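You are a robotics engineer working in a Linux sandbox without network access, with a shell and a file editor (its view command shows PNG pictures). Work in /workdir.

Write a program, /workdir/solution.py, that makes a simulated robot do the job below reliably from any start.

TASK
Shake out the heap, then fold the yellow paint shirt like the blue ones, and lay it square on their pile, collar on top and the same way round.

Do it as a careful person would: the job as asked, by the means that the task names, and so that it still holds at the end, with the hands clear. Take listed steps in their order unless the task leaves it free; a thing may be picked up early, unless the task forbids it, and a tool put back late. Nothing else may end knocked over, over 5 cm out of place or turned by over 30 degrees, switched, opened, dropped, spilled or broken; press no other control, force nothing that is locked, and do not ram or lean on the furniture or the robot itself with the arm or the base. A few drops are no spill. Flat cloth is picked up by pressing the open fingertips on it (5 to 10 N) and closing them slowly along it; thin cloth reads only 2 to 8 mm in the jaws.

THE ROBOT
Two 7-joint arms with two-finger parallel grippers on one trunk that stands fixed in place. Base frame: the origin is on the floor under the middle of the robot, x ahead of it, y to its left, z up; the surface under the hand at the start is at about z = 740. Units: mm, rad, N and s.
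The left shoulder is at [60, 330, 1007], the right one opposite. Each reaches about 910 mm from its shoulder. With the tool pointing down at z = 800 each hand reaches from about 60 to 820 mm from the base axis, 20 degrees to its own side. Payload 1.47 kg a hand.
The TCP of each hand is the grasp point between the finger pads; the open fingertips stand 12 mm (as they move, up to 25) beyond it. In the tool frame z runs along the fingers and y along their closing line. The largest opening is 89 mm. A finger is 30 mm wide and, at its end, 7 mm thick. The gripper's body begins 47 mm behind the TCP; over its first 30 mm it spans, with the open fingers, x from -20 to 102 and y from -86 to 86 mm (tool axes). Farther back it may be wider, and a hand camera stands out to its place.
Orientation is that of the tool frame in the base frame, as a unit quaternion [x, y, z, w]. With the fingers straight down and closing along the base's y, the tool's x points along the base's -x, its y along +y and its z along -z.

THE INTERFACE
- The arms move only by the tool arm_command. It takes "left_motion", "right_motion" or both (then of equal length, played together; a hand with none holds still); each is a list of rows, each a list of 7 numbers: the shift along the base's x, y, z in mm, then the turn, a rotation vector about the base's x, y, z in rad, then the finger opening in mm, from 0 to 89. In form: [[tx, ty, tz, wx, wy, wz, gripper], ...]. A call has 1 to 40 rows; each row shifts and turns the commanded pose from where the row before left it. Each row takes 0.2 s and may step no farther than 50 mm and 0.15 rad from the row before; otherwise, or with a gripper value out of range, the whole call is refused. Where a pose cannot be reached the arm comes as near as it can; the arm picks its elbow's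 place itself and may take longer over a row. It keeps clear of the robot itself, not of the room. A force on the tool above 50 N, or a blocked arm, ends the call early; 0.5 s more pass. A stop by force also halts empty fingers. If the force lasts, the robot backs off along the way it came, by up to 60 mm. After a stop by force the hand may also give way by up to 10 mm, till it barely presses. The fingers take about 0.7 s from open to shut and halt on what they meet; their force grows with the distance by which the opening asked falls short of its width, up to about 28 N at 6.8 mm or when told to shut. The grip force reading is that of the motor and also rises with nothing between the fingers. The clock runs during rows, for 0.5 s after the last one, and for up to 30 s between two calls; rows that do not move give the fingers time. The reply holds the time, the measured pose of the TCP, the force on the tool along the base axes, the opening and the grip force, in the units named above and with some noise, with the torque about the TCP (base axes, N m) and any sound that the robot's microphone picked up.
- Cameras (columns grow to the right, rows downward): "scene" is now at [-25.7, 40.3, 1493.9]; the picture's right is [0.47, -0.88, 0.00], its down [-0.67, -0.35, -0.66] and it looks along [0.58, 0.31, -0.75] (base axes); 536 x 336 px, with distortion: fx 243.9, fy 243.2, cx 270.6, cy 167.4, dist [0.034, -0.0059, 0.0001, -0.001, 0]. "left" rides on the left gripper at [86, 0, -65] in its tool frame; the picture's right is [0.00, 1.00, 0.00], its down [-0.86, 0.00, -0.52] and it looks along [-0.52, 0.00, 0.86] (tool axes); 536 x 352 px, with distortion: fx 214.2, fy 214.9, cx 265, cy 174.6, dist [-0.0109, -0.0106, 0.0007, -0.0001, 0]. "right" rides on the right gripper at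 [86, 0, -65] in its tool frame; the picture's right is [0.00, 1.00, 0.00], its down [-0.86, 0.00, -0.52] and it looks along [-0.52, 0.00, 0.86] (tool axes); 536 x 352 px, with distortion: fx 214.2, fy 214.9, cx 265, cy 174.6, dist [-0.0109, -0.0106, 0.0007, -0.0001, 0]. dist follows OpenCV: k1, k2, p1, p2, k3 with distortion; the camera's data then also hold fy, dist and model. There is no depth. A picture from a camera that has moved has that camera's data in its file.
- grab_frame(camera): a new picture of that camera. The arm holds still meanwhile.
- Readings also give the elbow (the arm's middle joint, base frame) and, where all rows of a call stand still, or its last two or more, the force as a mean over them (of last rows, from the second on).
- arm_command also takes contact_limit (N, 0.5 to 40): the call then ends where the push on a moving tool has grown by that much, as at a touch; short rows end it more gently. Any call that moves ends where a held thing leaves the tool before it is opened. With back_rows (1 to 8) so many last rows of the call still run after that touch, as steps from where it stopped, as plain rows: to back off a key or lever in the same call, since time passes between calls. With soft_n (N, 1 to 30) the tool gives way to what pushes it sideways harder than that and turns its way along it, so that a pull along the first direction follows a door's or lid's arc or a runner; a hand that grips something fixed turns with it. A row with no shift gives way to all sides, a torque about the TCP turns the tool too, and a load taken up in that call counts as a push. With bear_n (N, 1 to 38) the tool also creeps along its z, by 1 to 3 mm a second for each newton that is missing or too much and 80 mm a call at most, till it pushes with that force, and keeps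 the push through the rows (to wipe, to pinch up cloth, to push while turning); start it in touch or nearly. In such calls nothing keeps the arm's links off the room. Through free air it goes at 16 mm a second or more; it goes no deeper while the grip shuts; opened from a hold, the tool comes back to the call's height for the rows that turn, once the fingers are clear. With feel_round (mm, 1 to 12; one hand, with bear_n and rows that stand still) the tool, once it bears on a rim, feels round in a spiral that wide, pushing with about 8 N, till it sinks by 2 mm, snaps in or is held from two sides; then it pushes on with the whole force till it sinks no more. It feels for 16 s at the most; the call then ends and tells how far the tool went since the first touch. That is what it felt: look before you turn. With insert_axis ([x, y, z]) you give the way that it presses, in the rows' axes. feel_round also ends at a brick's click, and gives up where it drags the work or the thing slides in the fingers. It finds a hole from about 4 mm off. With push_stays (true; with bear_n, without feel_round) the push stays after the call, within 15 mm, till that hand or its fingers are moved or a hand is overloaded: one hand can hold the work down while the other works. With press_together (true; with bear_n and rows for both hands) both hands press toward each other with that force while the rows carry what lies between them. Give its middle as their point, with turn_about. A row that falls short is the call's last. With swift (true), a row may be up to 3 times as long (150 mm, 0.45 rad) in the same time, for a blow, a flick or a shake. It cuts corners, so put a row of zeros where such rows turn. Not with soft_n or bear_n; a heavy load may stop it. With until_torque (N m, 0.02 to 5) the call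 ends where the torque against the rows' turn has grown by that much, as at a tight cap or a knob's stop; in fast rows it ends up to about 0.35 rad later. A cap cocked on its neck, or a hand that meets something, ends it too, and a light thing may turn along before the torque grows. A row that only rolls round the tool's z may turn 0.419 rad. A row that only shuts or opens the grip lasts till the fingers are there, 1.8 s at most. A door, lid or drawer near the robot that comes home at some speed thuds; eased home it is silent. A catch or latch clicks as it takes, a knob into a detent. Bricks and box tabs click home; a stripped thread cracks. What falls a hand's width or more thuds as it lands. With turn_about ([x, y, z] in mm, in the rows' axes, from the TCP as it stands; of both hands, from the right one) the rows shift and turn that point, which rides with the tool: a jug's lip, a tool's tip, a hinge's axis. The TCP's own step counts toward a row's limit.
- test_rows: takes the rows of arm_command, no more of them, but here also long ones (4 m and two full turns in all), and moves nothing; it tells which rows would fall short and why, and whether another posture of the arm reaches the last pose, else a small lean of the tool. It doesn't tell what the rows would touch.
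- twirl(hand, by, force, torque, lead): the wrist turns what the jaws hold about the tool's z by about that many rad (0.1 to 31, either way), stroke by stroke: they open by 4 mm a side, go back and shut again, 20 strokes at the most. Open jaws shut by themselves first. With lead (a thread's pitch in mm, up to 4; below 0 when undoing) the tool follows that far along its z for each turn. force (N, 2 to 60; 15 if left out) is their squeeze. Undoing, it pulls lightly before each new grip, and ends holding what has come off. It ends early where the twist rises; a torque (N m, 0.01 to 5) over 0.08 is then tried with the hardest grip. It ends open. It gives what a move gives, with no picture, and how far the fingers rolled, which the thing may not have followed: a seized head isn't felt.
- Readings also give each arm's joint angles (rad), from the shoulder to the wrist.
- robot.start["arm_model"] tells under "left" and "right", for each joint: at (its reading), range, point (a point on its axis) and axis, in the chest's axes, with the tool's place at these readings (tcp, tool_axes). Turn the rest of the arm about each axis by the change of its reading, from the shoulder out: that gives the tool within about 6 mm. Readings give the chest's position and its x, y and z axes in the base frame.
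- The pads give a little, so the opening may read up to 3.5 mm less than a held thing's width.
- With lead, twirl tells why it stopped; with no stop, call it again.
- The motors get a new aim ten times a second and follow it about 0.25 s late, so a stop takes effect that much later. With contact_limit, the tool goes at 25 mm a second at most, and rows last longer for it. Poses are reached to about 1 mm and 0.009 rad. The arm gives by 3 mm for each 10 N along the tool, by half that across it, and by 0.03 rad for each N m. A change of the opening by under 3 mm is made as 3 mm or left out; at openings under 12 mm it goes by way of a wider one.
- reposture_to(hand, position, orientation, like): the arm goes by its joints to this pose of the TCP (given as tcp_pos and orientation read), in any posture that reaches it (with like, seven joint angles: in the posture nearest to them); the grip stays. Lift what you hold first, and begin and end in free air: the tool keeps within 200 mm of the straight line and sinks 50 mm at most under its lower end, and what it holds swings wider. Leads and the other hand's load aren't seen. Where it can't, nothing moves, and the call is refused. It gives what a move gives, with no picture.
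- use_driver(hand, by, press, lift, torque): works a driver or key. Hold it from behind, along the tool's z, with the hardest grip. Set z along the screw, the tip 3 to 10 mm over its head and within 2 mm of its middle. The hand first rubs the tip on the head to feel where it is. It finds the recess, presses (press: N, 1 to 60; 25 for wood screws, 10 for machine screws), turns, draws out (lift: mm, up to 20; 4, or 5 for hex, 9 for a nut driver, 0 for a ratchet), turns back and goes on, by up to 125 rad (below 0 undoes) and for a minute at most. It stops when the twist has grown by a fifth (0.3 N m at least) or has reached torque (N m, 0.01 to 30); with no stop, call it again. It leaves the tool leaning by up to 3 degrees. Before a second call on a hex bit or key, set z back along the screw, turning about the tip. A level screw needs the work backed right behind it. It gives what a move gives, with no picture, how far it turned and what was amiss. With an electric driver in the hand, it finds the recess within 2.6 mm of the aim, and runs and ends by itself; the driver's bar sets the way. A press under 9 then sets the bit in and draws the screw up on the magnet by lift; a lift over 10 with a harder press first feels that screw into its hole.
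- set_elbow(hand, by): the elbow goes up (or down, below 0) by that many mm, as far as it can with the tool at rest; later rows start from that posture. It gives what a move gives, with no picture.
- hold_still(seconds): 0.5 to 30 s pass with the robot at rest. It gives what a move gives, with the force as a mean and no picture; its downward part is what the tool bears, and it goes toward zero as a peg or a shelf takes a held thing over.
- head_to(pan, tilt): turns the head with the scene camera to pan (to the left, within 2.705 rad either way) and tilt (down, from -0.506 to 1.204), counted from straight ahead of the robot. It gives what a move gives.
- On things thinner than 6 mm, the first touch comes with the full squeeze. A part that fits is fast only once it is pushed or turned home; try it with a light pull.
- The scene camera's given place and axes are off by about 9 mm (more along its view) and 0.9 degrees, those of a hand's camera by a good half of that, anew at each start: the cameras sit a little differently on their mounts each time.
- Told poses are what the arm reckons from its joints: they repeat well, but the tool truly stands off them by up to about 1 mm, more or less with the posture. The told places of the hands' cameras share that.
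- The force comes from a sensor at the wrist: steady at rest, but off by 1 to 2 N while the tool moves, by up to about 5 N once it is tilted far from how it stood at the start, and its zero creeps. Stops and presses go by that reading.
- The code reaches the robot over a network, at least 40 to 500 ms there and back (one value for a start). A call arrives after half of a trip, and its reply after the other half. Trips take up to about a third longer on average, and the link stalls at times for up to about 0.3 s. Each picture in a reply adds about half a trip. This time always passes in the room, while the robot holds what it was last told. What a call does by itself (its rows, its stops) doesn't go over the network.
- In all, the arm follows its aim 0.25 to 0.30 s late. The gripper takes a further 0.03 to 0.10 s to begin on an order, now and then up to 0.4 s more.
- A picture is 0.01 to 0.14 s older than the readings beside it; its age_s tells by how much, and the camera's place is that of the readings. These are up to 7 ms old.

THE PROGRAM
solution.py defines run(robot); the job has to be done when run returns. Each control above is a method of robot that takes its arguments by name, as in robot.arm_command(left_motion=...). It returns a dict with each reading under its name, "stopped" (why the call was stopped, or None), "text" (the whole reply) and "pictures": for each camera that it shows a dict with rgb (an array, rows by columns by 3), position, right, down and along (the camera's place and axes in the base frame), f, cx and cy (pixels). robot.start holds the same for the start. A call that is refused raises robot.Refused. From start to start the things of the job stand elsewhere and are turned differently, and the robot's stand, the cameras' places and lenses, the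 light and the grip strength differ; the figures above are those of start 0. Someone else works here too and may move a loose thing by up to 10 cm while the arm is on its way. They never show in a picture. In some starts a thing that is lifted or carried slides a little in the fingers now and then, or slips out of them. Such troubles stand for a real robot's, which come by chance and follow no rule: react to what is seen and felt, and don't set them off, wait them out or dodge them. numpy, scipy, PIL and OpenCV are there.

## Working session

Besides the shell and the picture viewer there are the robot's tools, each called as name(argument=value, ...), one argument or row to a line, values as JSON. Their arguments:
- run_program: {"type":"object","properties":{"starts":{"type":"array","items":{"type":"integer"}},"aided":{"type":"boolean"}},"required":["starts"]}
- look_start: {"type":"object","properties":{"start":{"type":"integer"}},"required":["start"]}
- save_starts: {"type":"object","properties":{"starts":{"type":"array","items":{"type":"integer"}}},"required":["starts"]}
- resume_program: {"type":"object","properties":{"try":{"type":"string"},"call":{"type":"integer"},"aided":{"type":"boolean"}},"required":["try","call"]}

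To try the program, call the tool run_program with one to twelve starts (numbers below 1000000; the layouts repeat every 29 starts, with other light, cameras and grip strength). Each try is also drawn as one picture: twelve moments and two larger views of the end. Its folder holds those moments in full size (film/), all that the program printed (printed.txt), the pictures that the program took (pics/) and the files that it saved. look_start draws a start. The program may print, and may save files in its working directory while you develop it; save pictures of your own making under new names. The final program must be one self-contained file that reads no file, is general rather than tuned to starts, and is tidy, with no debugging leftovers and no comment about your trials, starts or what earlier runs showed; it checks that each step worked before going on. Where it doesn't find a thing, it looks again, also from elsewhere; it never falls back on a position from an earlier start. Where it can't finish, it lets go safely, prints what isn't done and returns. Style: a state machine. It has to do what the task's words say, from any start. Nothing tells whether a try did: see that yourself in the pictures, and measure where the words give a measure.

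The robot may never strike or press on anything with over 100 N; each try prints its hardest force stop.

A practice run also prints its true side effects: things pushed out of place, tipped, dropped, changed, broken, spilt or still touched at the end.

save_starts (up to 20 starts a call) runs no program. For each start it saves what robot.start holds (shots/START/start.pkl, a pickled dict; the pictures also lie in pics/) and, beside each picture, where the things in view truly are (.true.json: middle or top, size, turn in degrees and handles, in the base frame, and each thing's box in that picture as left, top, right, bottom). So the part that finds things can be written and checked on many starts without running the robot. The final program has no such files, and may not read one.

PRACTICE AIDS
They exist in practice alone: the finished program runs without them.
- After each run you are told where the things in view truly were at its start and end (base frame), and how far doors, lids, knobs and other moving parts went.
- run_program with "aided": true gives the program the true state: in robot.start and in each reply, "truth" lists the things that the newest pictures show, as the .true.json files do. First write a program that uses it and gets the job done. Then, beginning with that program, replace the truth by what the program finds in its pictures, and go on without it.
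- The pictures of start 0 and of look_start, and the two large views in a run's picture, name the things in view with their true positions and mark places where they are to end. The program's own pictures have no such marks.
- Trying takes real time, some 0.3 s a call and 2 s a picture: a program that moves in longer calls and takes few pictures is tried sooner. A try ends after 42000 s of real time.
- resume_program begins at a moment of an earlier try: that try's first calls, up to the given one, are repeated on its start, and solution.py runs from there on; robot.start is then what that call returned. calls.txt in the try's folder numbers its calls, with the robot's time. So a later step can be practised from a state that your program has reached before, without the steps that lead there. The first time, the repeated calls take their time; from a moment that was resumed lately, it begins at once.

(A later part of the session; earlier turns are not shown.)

run_program(
  starts=[0,1,2,3,4,6,7,9,11,13,17,24],
  aided=true,
)

```text
start 0: the program ran to its end; ended at 177 s after 65 calls; force stops 0; side effects: none; picture: runs/006_start0/film.png
truly, at the start (base frame, mm): yellow paint shirt middle [528.0, 429.0, 772.0], its own corners (two of the hem, then the upper outer ends) [[449.0, 425.0, 741.0], [521.0, 433.0, 741.0], [577.0, 331.0, 741.0], [473.0, 506.0, 741.0]], the middle of its top edge [612.0, 407.0, 745.0], 20% lying open; folded paint shirt middle [397.0, 31.0, 771.0], turned -97.0 degrees; folded paint shirt middle [407.0, 28.0, 750.0], turned -99.0 degrees; shirt basket middle [741.0, 3.0, 782.0], turned -178.0 degrees
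truly, at the end (base frame, mm): yellow paint shirt middle [400.0, 368.0, 755.0], its own corners (two of the hem, then the upper outer ends) [[415.0, 231.0, 753.0], [269.0, 276.0, 742.0], [429.0, 458.0, 771.0], [414.0, 363.0, 753.0]], the middle of its top edge [439.0, 306.0, 779.0], 34% lying open; folded paint shirt middle [397.0, 31.0, 771.0], turned -97.0 degrees; folded paint shirt middle [407.0, 28.0, 750.0], turned -99.0 degrees; shirt basket middle [741.0, 3.0, 782.0], turned -178.0 degrees
80.0
[58] flap real 3072 clock 160.1 stop 
      l [393.6, 570.4, 782.0] err 3.9 F [0.3, -0.2, -0.3] w 3.2 27.7 q [-0.75, 0.16, 0.12, 2.46, -0.04, 0.53, 0.7]
      r [334.5, 263.3, 781.4] err 4.3 F [-0.3, 0.2, 0.6] w 3.8 8.8 q [0.92, 0.87, 0.31, 1.33, -0.29, 0.99, -0.01]
      own [[405, 222, 757], [330, 250, 765], [385, 595, 766], [425, 552, 758]] neck [498.0, 633.0, 743.0] open 0.49 top 781.0
[59] look real 3140 clock 163.2 stop 
      l [375.2, 429.2, 1199.5] err 0.6 F [0.6, 0.6, -0.1] w 89.0 0.0 q [-0.41, -0.65, 0.01, 2.04, 0.13, 1.47, -0.4]
      r [399.5, 19.9, 1019.3] err 0.9 F [0.2, -0.1, 0.2] w 89.0 0.0 q [0.53, 0.04, 0.27, 1.85, -0.01, 1.26, -0.24]
      own [[405, 222, 757], [279, 264, 742], [369, 596, 766], [424, 548, 762]] neck [498.0, 633.0, 743.0] open 0.54 top 781.0
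[60] pic left real 3142
   look 9 area 79376 ink 0 open 0.54
[61] above real 3159 clock 165.8 stop 
      l [489.7, 617.6, 775.9] err 0.8 F [0.2, -0.4, 0.1] w 45.1 0.1 q [-0.44, 0.45, -0.15, 2.05, 0.1, 0.65, -0.92]
      r [399.5, 19.6, 1019.4] err 0.9 F [-0.2, -0.2, 0.1] w 89.0 0.0 q [0.53, 0.04, 0.27, 1.85, -0.01, 1.26, -0.24]
      own [[405, 222, 757], [279, 264, 742], [369, 596, 766], [424, 548, 762]] neck [498.0, 632.0, 742.0] open 0.54 top 773.0
[62] pinch real 3237 clock 168.4 stop 
      l [490.2, 617.6, 767.8] err 8.3 F [-0.6, -1.0, 7.2] w 1.6 28.2 q [-0.45, 0.46, -0.14, 2.06, 0.11, 0.62, -0.93]
      r [399.3, 19.6, 1019.4] err 1.0 F [0.1, 0.0, 0.2] w 89.0 0.1 q [0.53, 0.04, 0.27, 1.85, -0.01, 1.26, -0.24]
      own [[413, 234, 758], [269, 276, 742], [363, 609, 766], [428, 562, 763]] neck [503.0, 644.0, 744.0] open 0.56 top 773.0
[63] half real 3352 clock 173.4 stop 
      l [384.4, 241.8, 791.7] err 4.1 F [0.1, -0.3, -0.1] w 1.6 28.0 q [-0.03, -0.08, 0.3, 2.72, 0.05, 0.5, -0.05]
      r [399.5, 19.7, 1019.3] err 0.9 F [-0.2, -0.1, 0.6] w 89.0 0.1 q [0.53, 0.04, 0.27, 1.85, -0.01, 1.26, -0.24]
      own [[416, 232, 754], [269, 276, 742], [428, 455, 772], [413, 361, 753]] neck [437.0, 300.0, 779.0] open 0.34 top 790.0
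[64] look real 3378 clock 176.2 stop 
      l [375.3, 429.3, 1100.0] err 0.5 F [0.6, 0.3, -0.3] w 89.0 0.0 q [-0.22, -0.75, -0.11, 2.38, 0.02, 1.21, -0.32]
      r [400.4, 19.4, 1020.9] err 1.2 F [0.0, 0.1, 0.1] w 89.0 0.0 q [0.52, 0.03, 0.28, 1.85, -0.01, 1.26, -0.23]
      own [[415, 231, 753], [269, 276, 742], [429, 458, 771], [414, 363, 753]] neck [439.0, 306.0, 779.0] open 0.34 top 797.0
[65] pic left real 3379
   look 10 area 49496 ink 76 open 0.34

start 1: the program ran to its end; ended at 140 s after 45 calls; force stops 0; side effects: none; picture: runs/006_start1/film.png
truly, at the start (base frame, mm): yellow paint shirt middle [472.0, 361.0, 772.0], its own corners (two of the hem, then the upper outer ends) [[551.0, 366.0, 741.0], [479.0, 357.0, 741.0], [422.0, 459.0, 741.0], [527.0, 284.0, 741.0]], the middle of its top edge [388.0, 383.0, 745.0], 20% lying open; folded paint shirt middle [361.0, 66.0, 771.0], turned -78.0 degrees; thick pin middle [364.0, 785.0, 774.0], turned 90.0 degrees; thick pin middle [325.0, 786.0, 774.0], turned 90.0 degrees; thin pin middle [286.0, 785.0, 774.0], turned 90.0 degrees; folded paint shirt middle [371.0, 78.0, 750.0], turned -80.0 degrees; thin pin middle [365.0, 826.0, 774.0], turned 90.0 degrees; thin pin middle [405.0, 826.0, 774.0], turned 90.0 degrees; thick pin middle [285.0, 826.0, 774.0], turned 90.0 degrees; pin block middle [345.0, 805.0, 753.0], turned -90.0 degrees; guide peg middle [324.0, 825.0, 765.0], turned 90.0 degrees; clamp knob middle [485.0, 805.0, 749.0], turned 90.0 degrees
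truly, at the end (base frame, mm): yellow paint shirt middle [419.0, 447.0, 745.0], its own corners (two of the hem, then the upper outer ends) [[223.0, 286.0, 743.0], [460.0, 272.0, 742.0], [677.0, 455.0, 746.0], [239.0, 609.0, 748.0]], the middle of its top edge [485.0, 630.0, 742.0], 88% lying open; folded paint shirt middle [361.0, 66.0, 771.0], turned -78.0 degrees; folded paint shirt middle [371.0, 78.0, 750.0], turned -80.0 degrees; shirt basket middle [690.0, -41.0, 782.0], turned 178.0 degrees
.6, 6.9] w 6.8 11.0 q [-0.7, 0.05, -0.23, 2.69, 0.04, 0.41, 1.53]
      r [241.1, 314.1, 766.1] err 6.6 F [0.5, -1.0, 7.1] w 4.3 28.5 q [1.21, 0.92, 0.13, 1.25, -0.13, 0.96, 0.67]
      own [[220, 297, 742], [452, 269, 742], [677, 468, 746], [256, 615, 749]] neck [479.0, 600.0, 764.0] open 0.81 top 777.0
[39] raise real 2718 clock 123.7 stop 
      l [589.8, 488.8, 1276.6] err 3.7 F [0.2, -0.1, -0.7] w 6.8 10.5 q [-0.4, 0.15, 0.14, 1.07, -0.03, 1.54, 2.04]
      r [513.8, 209.4, 1273.2] err 7.2 F [0.2, 1.8, -0.9] w 4.3 28.2 q [0.83, 0.35, 0.06, 1.06, -0.03, 0.94, 0.37]
      own [[506, 215, 1238], [575, 175, 1037], [689, 345, 893], [586, 500, 1257]] neck [687.0, 486.0, 1104.0] open 0.29 top 1298.0
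[40] stretch real 2764 clock 125.5 stop stopped in row 4 (left hand): the force on the tool changed by as much
      l [591.9, 499.6, 1277.1] err 25.7 F [-1.0, -2.2, -0.2] w 6.8 10.7 q [-0.41, 0.17, 0.13, 1.06, -0.02, 1.53, 2.02]
      r [512.0, 200.0, 1275.3] err 23.9 F [0.4, 2.7, -0.5] w 4.3 27.9 q [0.81, 0.3, 0.07, 1.14, -0.02, 0.91, 0.35]
      own [[504, 205, 1240], [505, 203, 1035], [588, 373, 882], [588, 511, 1258]] neck [647.0, 501.0, 1094.0] open 0.12 top 1297.0
   span 302.07123375121404
[41] shake real 2848 clock 129.2 stop 
      l [593.9, 502.6, 1280.5] err 0.5 F [-0.5, -1.0, -0.3] w 6.8 10.8 q [-0.39, 0.14, 0.09, 1.1, -0.01, 1.48, 2.01]
      r [515.9, 211.1, 1279.5] err 0.6 F [0.6, 1.6, -0.3] w 4.3 27.6 q [0.81, 0.36, 0.09, 1.05, -0.05, 0.93, 0.38]
      own [[509, 217, 1245], [504, 210, 1040], [606, 377, 885], [591, 514, 1261]] neck [655.0, 508.0, 1098.0] open 0.14 top 1302.0
[42] pic scene real 2860
[43] lay real 2959 clock 134.1 stop 
      l [270.8, 606.7, 780.1] err 0.6 F [0.2, -1.2, -0.2] w 6.5 10.0 q [-0.71, -0.0, -0.21, 2.69, -0.0, 0.46, 1.58]
      r [244.1, 305.7, 780.3] err 1.0 F [0.5, 0.8, -0.1] w 4.3 28.3 q [1.2, 0.88, 0.13, 1.29, -0.11, 0.98, 0.66]
      own [[223, 289, 756], [460, 272, 742], [677, 455, 746], [259, 613, 762]] neck [482.0, 596.0, 766.0] open 0.8 top 789.0
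[44] look real 3074 clock 138.6 stop 
      l [425.0, 453.3, 1279.3] err 2.9 F [-0.3, -0.2, -0.1] w 88.7 0.1 q [-0.06, -0.37, -0.22, 1.57, 0.0, 1.63, -0.28]
      r [400.4, -31.1, 1019.6] err 1.2 F [0.3, 0.0, -0.1] w 88.4 0.1 q [0.7, -0.08, 0.02, 1.98, -0.0, 1.24, -0.33]
      own [[223, 286, 743], [460, 272, 742], [677, 455, 746], [242, 608, 748]] neck [484.0, 620.0, 759.0] open 0.85 top 784.0
[45] pic left real 3089
   look 6 area 126768 ink 6236 open 0.87
NOT FLAT

start 2: the program ran to its end; ended at 154 s after 57 calls; force stops 5, the hardest at 108 N; side effects: none; picture: runs/006_start2/film.png
truly, at the start (base frame, mm): yellow paint shirt middle [522.0, 361.0, 772.0], its own corners (two of the hem, then the upper outer ends) [[601.0, 366.0, 741.0], [529.0, 357.0, 741.0], [472.0, 459.0, 741.0], [577.0, 284.0, 741.0]], the middle of its top edge [438.0, 383.0, 745.0], 20% lying open; folded paint shirt middle [393.0, -2.0, 771.0], turned -88.0 degrees; folded paint shirt middle [403.0, 3.0, 750.0], turned -91.0 degrees; thin pin middle [336.0, 785.0, 774.0], turned 90.0 degrees; thick pin middle [375.0, 786.0, 774.0], turned 90.0 degrees
truly, at the end (base frame, mm): yellow paint shirt middle [455.0, 366.0, 747.0], its own corners (two of the hem, then the upper outer ends) [[305.0, 236.0, 750.0], [460.0, 235.0, 742.0], [709.0, 332.0, 749.0], [292.0, 533.0, 745.0]], the middle of its top edge [524.0, 422.0, 751.0], 70% lying open; folded paint shirt middle [393.0, -2.0, 771.0], turned -88.0 degrees; folded paint shirt middle [403.0, 3.0, 750.0], turned -91.0 degrees; shirt basket middle [740.0, -55.0, 782.0], turned -180.0 degrees
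, 6.9] w 5.2 27.9 q [-0.3, -0.01, -0.38, 2.77, -0.0, 0.39, -0.99]
      r [298.6, 245.6, 766.1] err 6.3 F [0.3, -0.4, 6.4] w 6.8 12.8 q [1.04, 0.76, 0.18, 1.55, -0.18, 0.83, 0.53]
      own [[295, 241, 747], [452, 231, 742], [714, 336, 748], [299, 536, 745]] neck [525.0, 427.0, 757.0] open 0.68 top 778.0
[51] raise real 2707 clock 138.9 stop 
      l [544.3, 419.5, 1276.6] err 4.2 F [-0.1, -0.8, -0.6] w 5.2 27.9 q [-0.09, 0.08, -0.1, 1.1, 0.0, 1.73, -0.72]
      r [471.3, 141.9, 1273.0] err 7.2 F [0.7, 1.4, -1.4] w 6.8 12.3 q [0.75, 0.21, 0.13, 1.13, -0.04, 1.23, 0.35]
      own [[474, 147, 1254], [495, 186, 1067], [534, 272, 884], [534, 427, 1255]] neck [598.0, 326.0, 1087.0] open 0.12 top 1290.0
[52] stretch real 2748 clock 140.5 stop stopped in row 3 (right hand): the force on the tool changed by as muc
      l [546.8, 427.6, 1278.2] err 26.1 F [-0.3, -1.8, -0.2] w 5.2 28.0 q [-0.11, 0.09, -0.1, 1.09, 0.01, 1.72, -0.75]
      r [468.8, 133.8, 1274.1] err 25.8 F [0.8, 3.0, -1.6] w 6.8 12.8 q [0.74, 0.17, 0.13, 1.18, -0.03, 1.2, 0.33]
      own [[472, 139, 1255], [489, 182, 1070], [560, 267, 888], [537, 435, 1256]] neck [595.0, 321.0, 1095.0] open 0.13 top 1291.0
   span 295.9776965502568
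[53] shake real 2844 clock 144.7 stop 
      l [550.5, 428.3, 1279.3] err 1.5 F [-0.2, -1.1, -0.4] w 5.2 28.4 q [-0.1, 0.11, -0.11, 1.05, 0.01, 1.74, -0.74]
      r [473.1, 141.0, 1282.6] err 3.3 F [1.3, 2.3, -2.0] w 6.8 12.5 q [0.72, 0.23, 0.16, 1.08, -0.05, 1.25, 0.35]
      own [[476, 147, 1264], [502, 185, 1076], [554, 263, 891], [541, 436, 1257]] neck [599.0, 321.0, 1096.0] open 0.13 top 1299.0
[54] pic scene real 2853
[55] lay real 2978 clock 150.0 stop 
      l [321.7, 533.4, 779.5] err 1.2 F [-0.1, -1.2, 0.0] w 5.2 28.0 q [-0.35, -0.05, -0.31, 2.74, -0.04, 0.45, -1.0]
      r [297.2, 238.8, 779.4] err 2.4 F [0.2, 1.4, 0.2] w 6.8 12.0 q [1.04, 0.72, 0.16, 1.58, -0.13, 0.84, 0.56]
      own [[293, 235, 760], [459, 235, 742], [709, 332, 749], [307, 538, 759]] neck [522.0, 423.0, 754.0] open 0.67 top 785.0
[56] look real 3012 clock 153.2 stop 
      l [474.0, 415.8, 1280.3] err 1.3 F [-0.1, -0.4, -0.1] w 88.8 0.0 q [-0.26, -0.24, 0.0, 1.47, 0.08, 1.61, -0.23]
      r [398.3, -29.9, 1020.1] err 1.7 F [0.2, -0.2, 0.1] w 88.8 0.0 q [0.64, -0.09, 0.08, 1.98, 0.0, 1.25, -0.33]
      own [[305, 236, 750], [460, 235, 742], [709, 332, 749], [292, 533, 745]] neck [524.0, 422.0, 751.0] open 0.7 top 779.0
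[57] pic left real 3013
   look 9 area 102356 ink 3632 open 0.7
NOT FLAT

start 3: the program ran to its end; ended at 153 s after 63 calls; force stops 0; side effects: none; picture: runs/006_start3/film.png
truly, at the start (base frame, mm): yellow paint shirt middle [572.0, 361.0, 772.0], its own corners (two of the hem, then the upper outer ends) [[651.0, 366.0, 741.0], [579.0, 357.0, 741.0], [522.0, 459.0, 741.0], [627.0, 284.0, 741.0]], the middle of its top edge [488.0, 383.0, 745.0], 20% lying open; folded paint shirt middle [474.0, 57.0, 771.0], turned -91.0 degrees; thin pin middle [386.0, 785.0, 774.0], turned 90.0 degrees; folded paint shirt middle [484.0, 59.0, 750.0], turned -94.0 degrees; thick pin middle [425.0, 786.0, 774.0], turned 90.0 degrees; thick pin middle [464.0, 785.0, 774.0], turned 90.0 degrees; thick pin middle [385.0, 826.0, 774.0], turned 90.0 degrees; thin pin middle [465.0, 826.0, 774.0], turned 90.0 degrees; guide peg middle [424.0, 825.0, 765.0], turned 90.0 degrees; pin block middle [445.0, 805.0, 753.0], turned -90.0 degrees; thin pin middle [505.0, 826.0, 774.0], turned 90.0 degrees; clamp knob middle [585.0, 805.0, 749.0], turned 90.0 degrees
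truly, at the end (base frame, mm): yellow paint shirt middle [491.0, 418.0, 746.0], its own corners (two of the hem, then the upper outer ends) [[351.0, 287.0, 749.0], [500.0, 283.0, 742.0], [735.0, 362.0, 745.0], [357.0, 622.0, 754.0]], the middle of its top edge [587.0, 550.0, 761.0], 76% lying open; folded paint shirt middle [474.0, 57.0, 771.0], turned -91.0 degrees; folded paint shirt middle [484.0, 59.0, 750.0], turned -94.0 degrees
1.0, -0.7, 6.3] w 4.0 28.2 q [-0.6, 0.2, -0.1, 2.48, 0.06, 0.46, 1.3]
      r [334.3, 296.3, 767.7] err 5.0 F [-0.2, -0.2, 6.7] w 7.2 22.4 q [1.11, 0.99, 0.08, 1.13, -0.09, 1.02, 0.42]
      own [[331, 290, 747], [500, 288, 742], [742, 355, 744], [362, 606, 751]] neck [584.0, 525.0, 761.0] open 0.73 top 777.0
[57] raise real 2998 clock 140.4 stop 
      l [638.8, 484.3, 1276.0] err 4.3 F [-0.7, 0.5, -1.6] w 4.0 27.5 q [-0.33, 0.21, 0.09, 1.05, -0.03, 1.39, 1.66]
      r [563.0, 199.5, 1274.2] err 6.4 F [0.1, 0.2, -0.5] w 7.2 21.9 q [0.78, 0.38, 0.05, 1.1, -0.02, 0.77, 0.17]
      own [[572, 208, 1256], [557, 216, 1082], [620, 306, 903], [640, 497, 1262]] neck [699.0, 441.0, 1086.0] open 0.15 top 1297.0
[58] stretch real 3059 clock 142.3 stop stopped in row 5 (left hand): the force on the tool changed by as much
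      l [644.3, 503.6, 1278.9] err 16.3 F [-1.4, -1.2, -1.2] w 4.0 27.8 q [-0.35, 0.27, 0.08, 0.97, -0.02, 1.42, 1.63]
      r [557.3, 182.7, 1276.6] err 15.1 F [0.3, 1.7, -0.6] w 7.2 21.9 q [0.76, 0.3, 0.05, 1.21, -0.01, 0.73, 0.16]
      own [[566, 191, 1258], [569, 195, 1078], [636, 300, 908], [646, 517, 1265]] neck [705.0, 449.0, 1092.0] open 0.15 top 1298.0
   span 324.4843003812361
[59] shake real 3199 clock 145.3 stop 
      l [728.1, 515.2, 1280.0] err 0.2 F [-1.0, 0.0, -2.0] w 3.5 27.7 q [-0.3, 0.33, 0.04, 1.06, -0.01, 0.99, 1.64]
      r [645.0, 201.9, 1279.6] err 1.1 F [0.4, 1.6, -1.2] w 7.2 21.9 q [0.7, 0.52, 0.05, 1.05, -0.04, 0.42, 0.1]
      own [[658, 212, 1265], [650, 206, 1093], [703, 314, 918], [734, 530, 1268]] neck [791.0, 464.0, 1098.0] open 0.15 top 1308.0
[60] pic scene real 3204
[61] lay real 3342 clock 149.2 stop 
      l [372.6, 619.9, 779.4] err 1.0 F [-0.5, -1.5, -0.7] w 3.5 28.1 q [-0.6, 0.2, -0.14, 2.41, 0.05, 0.52, 1.3]
      r [344.8, 296.7, 782.5] err 2.5 F [0.2, 1.7, 0.7] w 6.7 21.8 q [1.08, 0.99, 0.12, 1.09, -0.11, 1.06, 0.39]
      own [[342, 291, 761], [500, 283, 742], [735, 362, 745], [365, 630, 765]] neck [587.0, 548.0, 761.0] open 0.73 top 790.0
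[62] look real 3358 clock 152.6 stop 
      l [525.9, 446.7, 1281.3] err 1.7 F [-0.4, 0.1, -0.8] w 88.3 0.1 q [-0.28, -0.04, -0.02, 1.26, 0.09, 1.62, -0.28]
      r [399.8, -29.2, 1018.8] err 1.5 F [-0.2, 0.1, -0.1] w 88.8 0.1 q [0.7, -0.08, 0.02, 1.98, 0.0, 1.24, -0.33]
      own [[351, 287, 749], [500, 283, 742], [735, 362, 745], [357, 622, 754]] neck [587.0, 550.0, 761.0] open 0.76 top 777.0
[63] pic left real 3359
   look 8 area 110372 ink 6376 open 0.76
NOT FLAT

start 4: the program ran to its end; ended at 164 s after 54 calls; force stops 0; side effects: none; picture: runs/006_start4/film.png
truly, at the start (base frame, mm): yellow paint shirt middle [472.0, 411.0, 772.0], its own corners (two of the hem, then the upper outer ends) [[551.0, 416.0, 741.0], [479.0, 407.0, 741.0], [422.0, 509.0, 741.0], [527.0, 334.0, 741.0]], the middle of its top edge [388.0, 433.0, 745.0], 20% lying open; folded paint shirt middle [370.0, 17.0, 771.0], turned -92.0 degrees; shirt basket middle [690.0, -5.0, 782.0], turned -180.0 degrees; folded paint shirt middle [380.0, 18.0, 750.0], turned -95.0 degrees; thick pin middle [364.0, 835.0, 774.0], turned 90.0 degrees; thin pin middle [286.0, 835.0, 774.0], turned 90.0 degrees; thick pin middle [325.0, 836.0, 774.0], turned 90.0 degrees
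truly, at the end (base frame, mm): yellow paint shirt middle [325.0, 391.0, 753.0], its own corners (two of the hem, then the upper outer ends) [[227.0, 161.0, 747.0], [464.0, 320.0, 742.0], [365.0, 649.0, 758.0], [255.0, 219.0, 750.0]], the middle of its top edge [389.0, 432.0, 746.0], 42% lying open; folded paint shirt middle [370.0, 17.0, 771.0], turned -92.0 degrees; folded paint shirt middle [380.0, 18.0, 750.0], turned -95.0 degrees; shirt basket middle [690.0, -5.0, 782.0], turned -180.0 degrees
F [-1.4, 0.0, 6.6] w 6.0 7.6 q [-0.67, 0.27, -0.05, 2.37, 0.03, 0.5, 0.5]
      r [262.1, 183.2, 766.1] err 6.0 F [-0.3, 0.2, 6.1] w 4.1 22.7 q [0.85, 0.59, 0.37, 1.9, -0.32, 0.71, 0.23]
      own [[254, 161, 756], [353, 302, 742], [393, 624, 764], [272, 213, 748]] neck [412.0, 422.0, 750.0] open 0.35 top 786.0
[48] raise real 3315 clock 150.2 stop 
      l [467.1, 598.4, 1107.1] err 3.6 F [-0.4, -1.4, -0.7] w 6.0 7.6 q [-0.56, 0.05, -0.02, 1.58, -0.0, 1.52, 0.7]
      r [349.6, 161.0, 1106.3] err 3.9 F [0.4, 0.0, -0.2] w 4.1 22.2 q [0.74, 0.41, 0.44, 1.14, -0.17, 1.64, -0.07]
      own [[342, 139, 1096], [369, 344, 888], [471, 604, 1106], [359, 190, 1087]] neck [468.0, 416.0, 1016.0] open 0.24 top 1124.0
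[49] stretch real 3342 clock 152.1 stop stopped in row 5 (right hand): the force on the tool changed by as muc
      l [471.7, 617.2, 1107.9] err 35.9 F [-0.5, -2.5, -0.2] w 6.0 7.7 q [-0.57, 0.1, -0.04, 1.52, 0.0, 1.53, 0.67]
      r [345.1, 144.4, 1108.2] err 34.8 F [0.8, 1.2, -0.3] w 3.6 22.3 q [0.7, 0.33, 0.44, 1.24, -0.14, 1.61, -0.09]
      own [[337, 122, 1098], [378, 346, 908], [476, 622, 1107], [354, 174, 1089]] neck [458.0, 418.0, 1038.0] open 0.21 top 1125.0
   span 481.4562288907968
[50] shake real 3454 clock 155.8 stop 
      l [474.5, 626.2, 1110.3] err 0.9 F [-0.3, -1.7, -0.4] w 6.0 7.7 q [-0.55, 0.12, -0.08, 1.49, 0.01, 1.53, 0.64]
      r [350.5, 161.0, 1108.2] err 2.1 F [0.4, 0.5, -0.1] w 3.6 22.4 q [0.73, 0.4, 0.45, 1.14, -0.17, 1.63, -0.08]
      own [[343, 139, 1098], [381, 360, 903], [479, 631, 1109], [359, 191, 1089]] neck [465.0, 431.0, 1035.0] open 0.21 top 1127.0
[51] pic scene real 3464
[52] lay real 3598 clock 160.2 stop 
      l [395.5, 634.8, 780.4] err 1.8 F [-0.4, -1.9, -0.4] w 6.0 7.1 q [-0.65, 0.27, -0.09, 2.31, 0.05, 0.56, 0.45]
      r [246.7, 177.2, 780.0] err 1.7 F [0.4, 0.5, 0.1] w 3.6 22.2 q [0.85, 0.54, 0.4, 1.94, -0.3, 0.73, 0.28]
      own [[238, 156, 770], [464, 320, 742], [399, 640, 779], [257, 207, 761]] neck [390.0, 433.0, 748.0] open 0.36 top 797.0
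[53] look real 3634 clock 163.6 stop 
      l [423.4, 451.7, 1279.0] err 2.0 F [0.0, -1.2, -0.3] w 88.8 0.0 q [-0.38, -0.36, -0.01, 1.58, 0.11, 1.63, -0.37]
      r [398.1, 21.7, 1020.1] err 2.6 F [0.4, -0.4, 0.2] w 88.8 0.1 q [0.48, 0.04, 0.33, 1.85, -0.01, 1.26, -0.24]
      own [[227, 161, 747], [464, 320, 742], [365, 649, 758], [255, 219, 750]] neck [389.0, 432.0, 746.0] open 0.42 top 781.0
[54] pic left real 3635
   look 7 area 58440 ink 0 open 0.42
NOT FLAT

start 6: the program ran to its end; ended at 148 s after 54 calls; force stops 0; side effects: none; picture: runs/006_start6/film.png
truly, at the start (base frame, mm): yellow paint shirt middle [472.0, 311.0, 772.0], its own corners (two of the hem, then the upper outer ends) [[551.0, 315.0, 741.0], [479.0, 307.0, 741.0], [423.0, 409.0, 741.0], [527.0, 234.0, 741.0]], the middle of its top edge [388.0, 333.0, 745.0], 20% lying open; folded paint shirt middle [351.0, -77.0, 771.0], turned -84.0 degrees; folded paint shirt middle [362.0, -68.0, 750.0], turned -86.0 degrees; shirt basket middle [690.0, -105.0, 782.0], turned 180.0 degrees; thick pin middle [364.0, 735.0, 774.0], turned 90.0 degrees; thin pin middle [286.0, 735.0, 774.0], turned 90.0 degrees; thick pin middle [325.0, 736.0, 774.0], turned 90.0 degrees; thin pin middle [365.0, 776.0, 774.0], turned 90.0 degrees
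truly, at the end (base frame, mm): yellow paint shirt middle [405.0, 305.0, 746.0], its own corners (two of the hem, then the upper outer ends) [[241.0, 143.0, 742.0], [398.0, 156.0, 741.0], [661.0, 301.0, 748.0], [261.0, 500.0, 752.0]], the middle of its top edge [473.0, 436.0, 761.0], 77% lying open; folded paint shirt middle [351.0, -77.0, 771.0], turned -84.0 degrees; folded paint shirt middle [362.0, -68.0, 750.0], turned -86.0 degrees; shirt basket middle [690.0, -105.0, 782.0], turned 180.0 degrees
6] err 5.6 F [-0.2, -1.7, 6.1] w 5.3 4.7 q [-1.05, -0.24, 0.55, 2.98, 0.34, 0.39, 1.02]
      r [244.0, 165.3, 766.3] err 6.0 F [-1.0, -0.3, 8.0] w 4.7 25.8 q [1.0, 0.5, 0.22, 2.01, -0.17, 0.64, 0.74]
      own [[226, 150, 744], [397, 165, 742], [659, 317, 749], [268, 495, 749]] neck [468.0, 442.0, 761.0] open 0.74 top 785.0
[48] raise real 2847 clock 132.8 stop 
      l [657.6, 360.6, 1278.7] err 2.1 F [0.5, -0.7, 0.4] w 4.7 4.2 q [-0.7, 0.31, 0.92, 1.03, -0.34, 1.44, 1.81]
      r [579.2, 65.7, 1275.1] err 5.5 F [0.5, 0.4, -0.8] w 4.7 26.3 q [0.61, 0.25, 0.06, 1.11, -0.03, 1.12, 0.23]
      own [[574, 64, 1243], [568, 52, 1081], [676, 193, 898], [662, 380, 1262]] neck [728.0, 304.0, 1106.0] open 0.18 top 1301.0
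[49] stretch real 2879 clock 134.5 stop stopped in row 4 (right hand): the force on the tool changed by as muc
      l [661.9, 374.1, 1279.4] err 22.4 F [0.8, -2.6, 0.8] w 4.7 3.4 q [-0.68, 0.34, 0.9, 0.98, -0.35, 1.45, 1.79]
      r [575.3, 52.5, 1276.8] err 19.1 F [0.7, 2.0, -1.0] w 4.7 25.4 q [0.59, 0.2, 0.06, 1.17, -0.01, 1.11, 0.21]
      own [[569, 50, 1245], [554, 52, 1084], [655, 192, 903], [667, 393, 1262]] neck [720.0, 307.0, 1107.0] open 0.14 top 1301.0
   span 325.0557310721436
[50] shake real 2955 clock 138.5 stop 
      l [664.7, 382.7, 1278.6] err 1.7 F [0.5, -2.1, 0.3] w 4.7 3.6 q [-0.77, 0.29, 0.93, 1.08, -0.32, 1.36, 1.77]
      r [580.1, 67.0, 1280.0] err 1.0 F [0.6, 1.6, -1.0] w 4.7 25.7 q [0.58, 0.26, 0.09, 1.09, -0.03, 1.13, 0.23]
      own [[574, 66, 1248], [560, 76, 1086], [660, 200, 903], [670, 402, 1262]] neck [725.0, 317.0, 1106.0] open 0.14 top 1304.0
[51] pic scene real 2966
[52] lay real 3197 clock 144.0 stop 
      l [274.5, 487.1, 780.7] err 1.4 F [0.3, -1.7, 0.1] w 4.7 3.9 q [-1.16, -0.31, 0.64, 2.95, 0.4, 0.48, 0.99]
      r [245.8, 163.1, 780.3] err 0.9 F [-0.1, 0.8, -0.2] w 4.7 26.1 q [1.02, 0.47, 0.2, 2.01, -0.14, 0.68, 0.7]
      own [[228, 147, 758], [398, 156, 741], [661, 301, 748], [267, 505, 762]] neck [473.0, 436.0, 762.0] open 0.75 top 796.0
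[53] look real 3243 clock 147.3 stop 
      l [423.8, 354.3, 1278.9] err 1.7 F [1.0, -0.8, 0.3] w 88.7 0.1 q [-0.53, -0.46, 0.26, 1.63, 0.2, 1.65, -0.23]
      r [399.7, -79.6, 1020.0] err 0.5 F [-0.3, 0.0, 0.4] w 88.7 0.1 q [0.67, -0.19, -0.03, 2.09, -0.01, 1.23, -0.4]
      own [[241, 143, 742], [398, 156, 741], [661, 301, 748], [261, 500, 752]] neck [473.0, 436.0, 761.0] open 0.77 top 779.0
[54] pic left real 3245
   look 7 area 115136 ink 6540 open 0.77
NOT FLAT

start 7: the program ran to its end; ended at 137 s after 67 calls; force stops 11, the hardest at 72 N; side effects: none; picture: runs/006_start7/film.png
truly, at the start (base frame, mm): yellow paint shirt middle [478.0, 429.0, 772.0], its own corners (two of the hem, then the upper outer ends) [[399.0, 425.0, 741.0], [471.0, 433.0, 741.0], [527.0, 331.0, 741.0], [423.0, 506.0, 741.0]], the middle of its top edge [562.0, 407.0, 745.0], 20% lying open; folded paint shirt middle [361.0, 88.0, 771.0], turned -92.0 degrees; folded paint shirt middle [371.0, 89.0, 750.0], turned -95.0 degrees; shirt basket middle [695.0, 27.0, 782.0], turned 179.0 degrees
truly, at the end (base frame, mm): yellow paint shirt middle [347.0, 513.0, 753.0], its own corners (two of the hem, then the upper outer ends) [[353.0, 302.0, 742.0], [363.0, 522.0, 741.0], [453.0, 728.0, 753.0], [253.0, 344.0, 743.0]], the middle of its top edge [420.0, 515.0, 747.0], 40% lying open; folded paint shirt middle [361.0, 88.0, 771.0], turned -92.0 degrees; folded paint shirt middle [371.0, 89.0, 750.0], turned -95.0 degrees; shirt basket middle [695.0, 27.0, 782.0], turned 179.0 degrees
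.8, 0.3] w 45.3 0.1 q [0.76, 0.85, 0.52, 1.19, -0.34, 1.15, -0.56]
      own [[353, 302, 742], [363, 522, 741], [453, 728, 753], [253, 344, 743]] neck [420.0, 515.0, 747.0] open 0.4 top 776.0
[61] pinch real 1141 clock 126.0 stop 
      l [294.1, 386.3, 906.3] err 13.7 F [0.6, 1.6, -0.8] w 0.0 22.4 q [-0.17, -0.88, -0.1, 2.92, -0.05, 1.03, 1.18]
      r [364.7, 274.8, 853.2] err 15.3 F [0.4, -2.0, 0.4] w 0.0 21.6 q [0.77, 0.87, 0.51, 1.2, -0.35, 1.12, -0.55]
      own [[353, 302, 742], [363, 522, 741], [453, 728, 753], [253, 344, 743]] neck [420.0, 515.0, 747.0] open 0.4 top 776.0
   MISSED
[62] look real 1146 clock 128.4 stop 
      l [426.3, 485.0, 1280.5] err 2.0 F [0.6, -1.0, 0.3] w 88.8 0.0 q [0.28, -0.35, -0.52, 1.49, -0.11, 1.68, -0.27]
      r [399.3, 19.8, 1020.2] err 0.8 F [0.7, -0.3, 0.1] w 88.8 0.1 q [0.37, 0.04, 0.43, 1.84, -0.01, 1.27, -0.24]
      own [[353, 302, 742], [363, 522, 741], [453, 728, 753], [253, 344, 743]] neck [420.0, 515.0, 747.0] open 0.4 top 776.0
[63] pic left real 1148
   look 14 area 55460 ink 0 open 0.4
   exposed {0: ([360.0, 306.0], np.True_), 2: ([468.0, 738.0], False), 3: ([264.0, 340.0], np.True_)}
[64] above real 1153 clock 131.2 stop stopped in row 6 (left hand): the force on the tool passed its limit a
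      l [292.0, 387.5, 920.4] err 153.1 F [0.9, 3.2, 2.1] w 45.5 0.3 q [-0.17, -0.91, -0.1, 2.89, -0.05, 1.09, 1.11]
      r [367.1, 270.4, 866.2] err 108.4 F [-0.1, -4.4, -0.7] w 45.3 0.1 q [0.75, 0.85, 0.53, 1.2, -0.36, 1.15, -0.59]
      own [[353, 302, 742], [363, 522, 741], [453, 728, 753], [253, 344, 743]] neck [420.0, 515.0, 747.0] open 0.4 top 776.0
[65] pinch real 1160 clock 133.4 stop 
      l [291.9, 386.7, 907.9] err 12.5 F [0.1, -0.4, 0.1] w 0.0 20.8 q [-0.17, -0.89, -0.1, 2.92, -0.05, 1.04, 1.1]
      r [366.2, 271.9, 852.4] err 13.9 F [0.0, -0.6, -0.9] w 0.0 22.3 q [0.76, 0.87, 0.52, 1.19, -0.37, 1.14, -0.58]
      own [[353, 302, 742], [363, 522, 741], [453, 728, 753], [253, 344, 743]] neck [420.0, 515.0, 747.0] open 0.4 top 776.0
   MISSED
[66] look real 1166 clock 135.8 stop 
      l [425.8, 485.8, 1281.2] err 1.6 F [-0.1, -1.0, 0.1] w 88.3 0.2 q [0.26, -0.35, -0.51, 1.48, -0.09, 1.68, -0.27]
      r [400.1, 19.4, 1020.3] err 0.7 F [0.3, -0.4, -0.2] w 88.8 0.1 q [0.35, 0.03, 0.45, 1.86, -0.0, 1.25, -0.25]
      own [[353, 302, 742], [363, 522, 741], [453, 728, 753], [253, 344, 743]] neck [420.0, 515.0, 747.0] open 0.4 top 776.0
[67] pic left real 1168
   look 15 area 55540 ink 0 open 0.4
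NOT FLAT

start 9: the program ran to its end; ended at 151 s after 52 calls; force stops 0; side effects: none; picture: runs/006_start9/film.png
truly, at the start (base frame, mm): yellow paint shirt middle [622.0, 361.0, 772.0], its own corners (two of the hem, then the upper outer ends) [[701.0, 365.0, 741.0], [629.0, 357.0, 741.0], [573.0, 459.0, 741.0], [677.0, 284.0, 741.0]], the middle of its top edge [538.0, 383.0, 745.0], 20% lying open; folded paint shirt middle [513.0, -38.0, 771.0], turned -98.0 degrees; folded paint shirt middle [523.0, -41.0, 750.0], turned -101.0 degrees
truly, at the end (base frame, mm): yellow paint shirt middle [554.0, 419.0, 750.0], its own corners (two of the hem, then the upper outer ends) [[585.0, 333.0, 755.0], [575.0, 185.0, 742.0], [430.0, 275.0, 749.0], [657.0, 657.0, 741.0]], the middle of its top edge [541.0, 480.0, 742.0], 46% lying open; folded paint shirt middle [513.0, -38.0, 771.0], turned -98.0 degrees; folded paint shirt middle [523.0, -41.0, 750.0], turned -101.0 degrees
35, 0.1, 0.22, 1.09, 0.02, 1.64, -0.13]
      r [399.9, -30.5, 1019.3] err 0.9 F [0.2, -0.1, 0.4] w 88.3 0.0 q [0.73, -0.09, -0.01, 1.99, -0.01, 1.24, -0.32]
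      own [[373, 192, 742], [535, 193, 742], [813, 303, 746], [396, 513, 758]] neck [645.0, 452.0, 760.0] open 0.78 top 776.0
[45] pic left real 2679
   look 6 area 115476 ink 5808 open 0.78
   exposed {2: ([822.0, 292.0], False), 3: ([398.0, 518.0], False)}
[46] above real 2689 clock 132.3 stop 
      l [410.5, 502.3, 772.4] err 1.0 F [-0.1, -0.1, 0.4] w 45.2 0.0 q [-0.47, 0.13, 0.01, 2.54, -0.01, 0.46, -1.29]
      r [399.5, -30.0, 1019.2] err 0.9 F [0.1, -0.1, 0.2] w 88.3 0.0 q [0.73, -0.08, -0.0, 1.98, -0.0, 1.24, -0.32]
      own [[373, 192, 742], [535, 193, 742], [813, 303, 746], [396, 513, 758]] neck [645.0, 452.0, 760.0] open 0.78 top 776.0
[47] pinch real 2832 clock 140.5 stop 
      l [411.0, 501.7, 764.9] err 7.2 F [-2.5, -2.9, 8.2] w 6.8 3.9 q [-0.47, 0.16, 0.01, 2.54, -0.01, 0.44, -1.3]
      r [399.1, -30.1, 1019.1] err 1.3 F [0.1, 0.0, 0.0] w 88.3 0.0 q [0.73, -0.08, -0.0, 1.98, -0.0, 1.24, -0.32]
      own [[373, 192, 742], [535, 193, 742], [813, 303, 746], [398, 514, 759]] neck [643.0, 449.0, 762.0] open 0.77 top 778.0
[48] lift shake real 2911 clock 145.0 stop 
      l [519.6, 173.4, 1347.5] err 2.9 F [-0.2, 0.1, -0.9] w 6.8 3.8 q [-0.56, -0.36, 0.71, 1.47, 0.11, 1.26, 0.38]
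      r [399.1, -30.0, 1019.0] err 1.3 F [-0.3, -0.1, 0.0] w 88.3 0.1 q [0.73, -0.08, -0.0, 1.98, -0.0, 1.24, -0.32]
      own [[552, 107, 1055], [564, 125, 890], [505, 199, 913], [512, 169, 1334]] neck [578.0, 216.0, 1143.0] open 0.13 top 1364.0
[49] pic scene real 2916
[50] lay real 3015 clock 148.6 stop 
      l [592.0, 569.1, 785.0] err 0.3 F [0.2, -0.2, 0.9] w 6.8 3.8 q [-0.74, 0.64, 0.37, 1.75, -0.3, 0.81, -0.05]
      r [399.0, -30.2, 1019.1] err 1.4 F [-0.3, -0.1, 0.1] w 88.3 0.0 q [0.73, -0.09, -0.0, 1.99, -0.0, 1.24, -0.32]
      own [[574, 292, 755], [555, 145, 742], [421, 241, 749], [577, 565, 779]] neck [532.0, 434.0, 742.0] open 0.42 top 791.0
[51] look real 3083 clock 151.0 stop 
      l [574.4, 397.1, 1279.7] err 1.6 F [0.2, 0.1, -0.2] w 88.3 0.1 q [-0.62, 0.11, 0.54, 1.1, -0.03, 1.63, -0.1]
      r [400.0, -30.4, 1019.2] err 0.9 F [-0.1, 0.0, 0.3] w 88.3 0.1 q [0.71, -0.08, 0.01, 1.98, 0.0, 1.24, -0.32]
      own [[585, 333, 755], [575, 185, 742], [430, 275, 749], [657, 657, 741]] neck [541.0, 480.0, 742.0] open 0.46 top 774.0
[52] pic left real 3086
   look 7 area 66348 ink 0 open 0.46
NOT FLAT

start 11: the program ran to its end; ended at 140 s after 81 calls; force stops 0; side effects: none; picture: runs/006_start11/film.png
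truly, at the start (base frame, mm): yellow paint shirt middle [578.0, 379.0, 772.0], its own corners (two of the hem, then the upper outer ends) [[499.0, 375.0, 741.0], [571.0, 383.0, 741.0], [627.0, 281.0, 741.0], [523.0, 456.0, 741.0]], the middle of its top edge [662.0, 357.0, 745.0], 20% lying open; folded paint shirt middle [449.0, 5.0, 771.0], turned -84.0 degrees; folded paint shirt middle [461.0, 14.0, 750.0], turned -87.0 degrees
truly, at the end (base frame, mm): yellow paint shirt middle [443.0, 423.0, 753.0], its own corners (two of the hem, then the upper outer ends) [[359.0, 233.0, 745.0], [456.0, 356.0, 782.0], [544.0, 658.0, 755.0], [445.0, 231.0, 751.0]], the middle of its top edge [568.0, 433.0, 742.0], 46% lying open; folded paint shirt middle [449.0, 5.0, 771.0], turned -84.0 degrees; folded paint shirt middle [461.0, 14.0, 750.0], turned -87.0 degrees
.19, -0.27]
      r [372.2, 159.7, 913.8] err 176.4 F [-1.9, -0.5, -4.5] w 44.9 0.0 q [0.44, 0.53, 0.7, 1.61, -0.36, 1.16, -0.01]
      own [[359, 233, 745], [456, 356, 782], [544, 658, 755], [445, 231, 751]] neck [568.0, 433.0, 742.0] open 0.46 top 786.0
[75] pinch real 719 clock 131.0 stop 
      l [470.9, 305.5, 993.8] err 14.4 F [0.0, 0.0, 0.0] w 0.0 21.7 q [1.13, -0.52, -0.92, 2.27, -0.48, 1.14, -0.27]
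      r [375.6, 159.6, 902.4] err 11.9 F [-0.5, -0.2, 0.0] w 0.0 22.3 q [0.44, 0.54, 0.69, 1.63, -0.37, 1.12, 0.0]
      own [[359, 233, 745], [456, 356, 782], [544, 658, 755], [445, 231, 751]] neck [568.0, 433.0, 742.0] open 0.46 top 786.0
   MISSED
[76] look real 723 clock 133.0 stop 
      l [524.7, 419.8, 1280.6] err 0.7 F [-0.3, -0.1, -0.1] w 88.4 0.0 q [1.1, -0.2, -1.1, 1.29, -0.17, 1.62, -0.05]
      r [400.1, -31.0, 1020.0] err 1.0 F [-0.4, -0.5, 0.2] w 88.4 0.0 q [0.05, -0.11, 0.64, 1.98, 0.07, 1.24, -0.38]
      own [[359, 233, 745], [456, 356, 782], [544, 658, 755], [445, 231, 751]] neck [568.0, 433.0, 742.0] open 0.46 top 786.0
[77] pic left real 724
   look 19 area 64684 ink 0 open 0.46
   exposed {0: ([364.0, 242.0], np.True_), 2: ([557.0, 670.0], False), 3: ([444.0, 226.0], np.True_)}
[78] above real 731 clock 134.9 stop 
      l [453.0, 281.7, 938.5] err 171.4 F [2.8, 12.0, 2.7] w 43.5 0.1 q [1.24, -0.5, -1.02, 2.38, -0.5, 1.05, -0.42]
      r [372.1, 210.7, 884.4] err 123.6 F [-3.2, -12.2, -2.2] w 45.2 0.1 q [0.54, 0.7, 0.69, 1.46, -0.46, 1.14, -0.02]
      own [[359, 233, 745], [456, 356, 782], [544, 658, 755], [445, 231, 751]] neck [568.0, 433.0, 742.0] open 0.46 top 786.0
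[79] pinch real 737 clock 137.6 stop 
      l [453.1, 277.7, 925.4] err 157.9 F [-0.1, 0.2, -0.1] w 0.0 21.9 q [1.25, -0.46, -1.03, 2.4, -0.49, 1.0, -0.4]
      r [372.0, 214.4, 866.9] err 106.2 F [-0.3, -0.1, 0.0] w 0.0 20.4 q [0.57, 0.74, 0.67, 1.43, -0.48, 1.14, -0.02]
      own [[359, 233, 745], [456, 356, 782], [544, 658, 755], [445, 231, 751]] neck [568.0, 433.0, 742.0] open 0.46 top 786.0
   MISSED
[80] look real 741 clock 139.5 stop 
      l [524.4, 419.6, 1280.1] err 0.7 F [-0.2, 0.2, 0.0] w 88.7 0.1 q [1.12, -0.21, -1.11, 1.29, -0.18, 1.63, -0.05]
      r [399.7, -30.4, 1021.5] err 1.6 F [-0.4, -0.1, 0.0] w 88.7 0.1 q [-0.01, -0.12, 0.69, 1.98, 0.08, 1.24, -0.39]
      own [[359, 233, 745], [456, 356, 782], [544, 658, 755], [445, 231, 751]] neck [568.0, 433.0, 742.0] open 0.46 top 786.0
[81] pic left real 743
   look 20 area 64612 ink 0 open 0.46
NOT FLAT

start 13: the program ran to its end; ended at 138 s after 55 calls; force stops 5, the hardest at 92 N; side effects: none; picture: runs/006_start13/film.png
truly, at the start (base frame, mm): yellow paint shirt middle [522.0, 411.0, 772.0], its own corners (two of the hem, then the upper outer ends) [[601.0, 416.0, 741.0], [529.0, 407.0, 741.0], [472.0, 509.0, 741.0], [577.0, 334.0, 741.0]], the middle of its top edge [438.0, 433.0, 745.0], 20% lying open; folded paint shirt middle [418.0, 31.0, 771.0], turned -99.0 degrees; folded paint shirt middle [428.0, 27.0, 750.0], turned -101.0 degrees; shirt basket middle [740.0, -5.0, 782.0], turned -180.0 degrees
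truly, at the end (base frame, mm): yellow paint shirt middle [422.0, 401.0, 746.0], its own corners (two of the hem, then the upper outer ends) [[290.0, 173.0, 761.0], [498.0, 341.0, 752.0], [434.0, 648.0, 745.0], [565.0, 256.0, 741.0]], the middle of its top edge [555.0, 509.0, 742.0], 62% lying open; folded paint shirt middle [418.0, 31.0, 771.0], turned -99.0 degrees; folded paint shirt middle [428.0, 27.0, 750.0], turned -101.0 degrees; shirt basket middle [740.0, -5.0, 782.0], turned -180.0 degrees
1.2, -0.7, 6.7] w 4.4 27.6 q [-0.42, 0.64, -0.3, 1.79, 0.26, 0.75, 0.13]
      r [405.4, 259.4, 767.5] err 5.0 F [-0.3, -0.5, 7.2] w 5.2 27.8 q [0.87, 1.0, 0.29, 1.14, -0.29, 1.03, -0.59]
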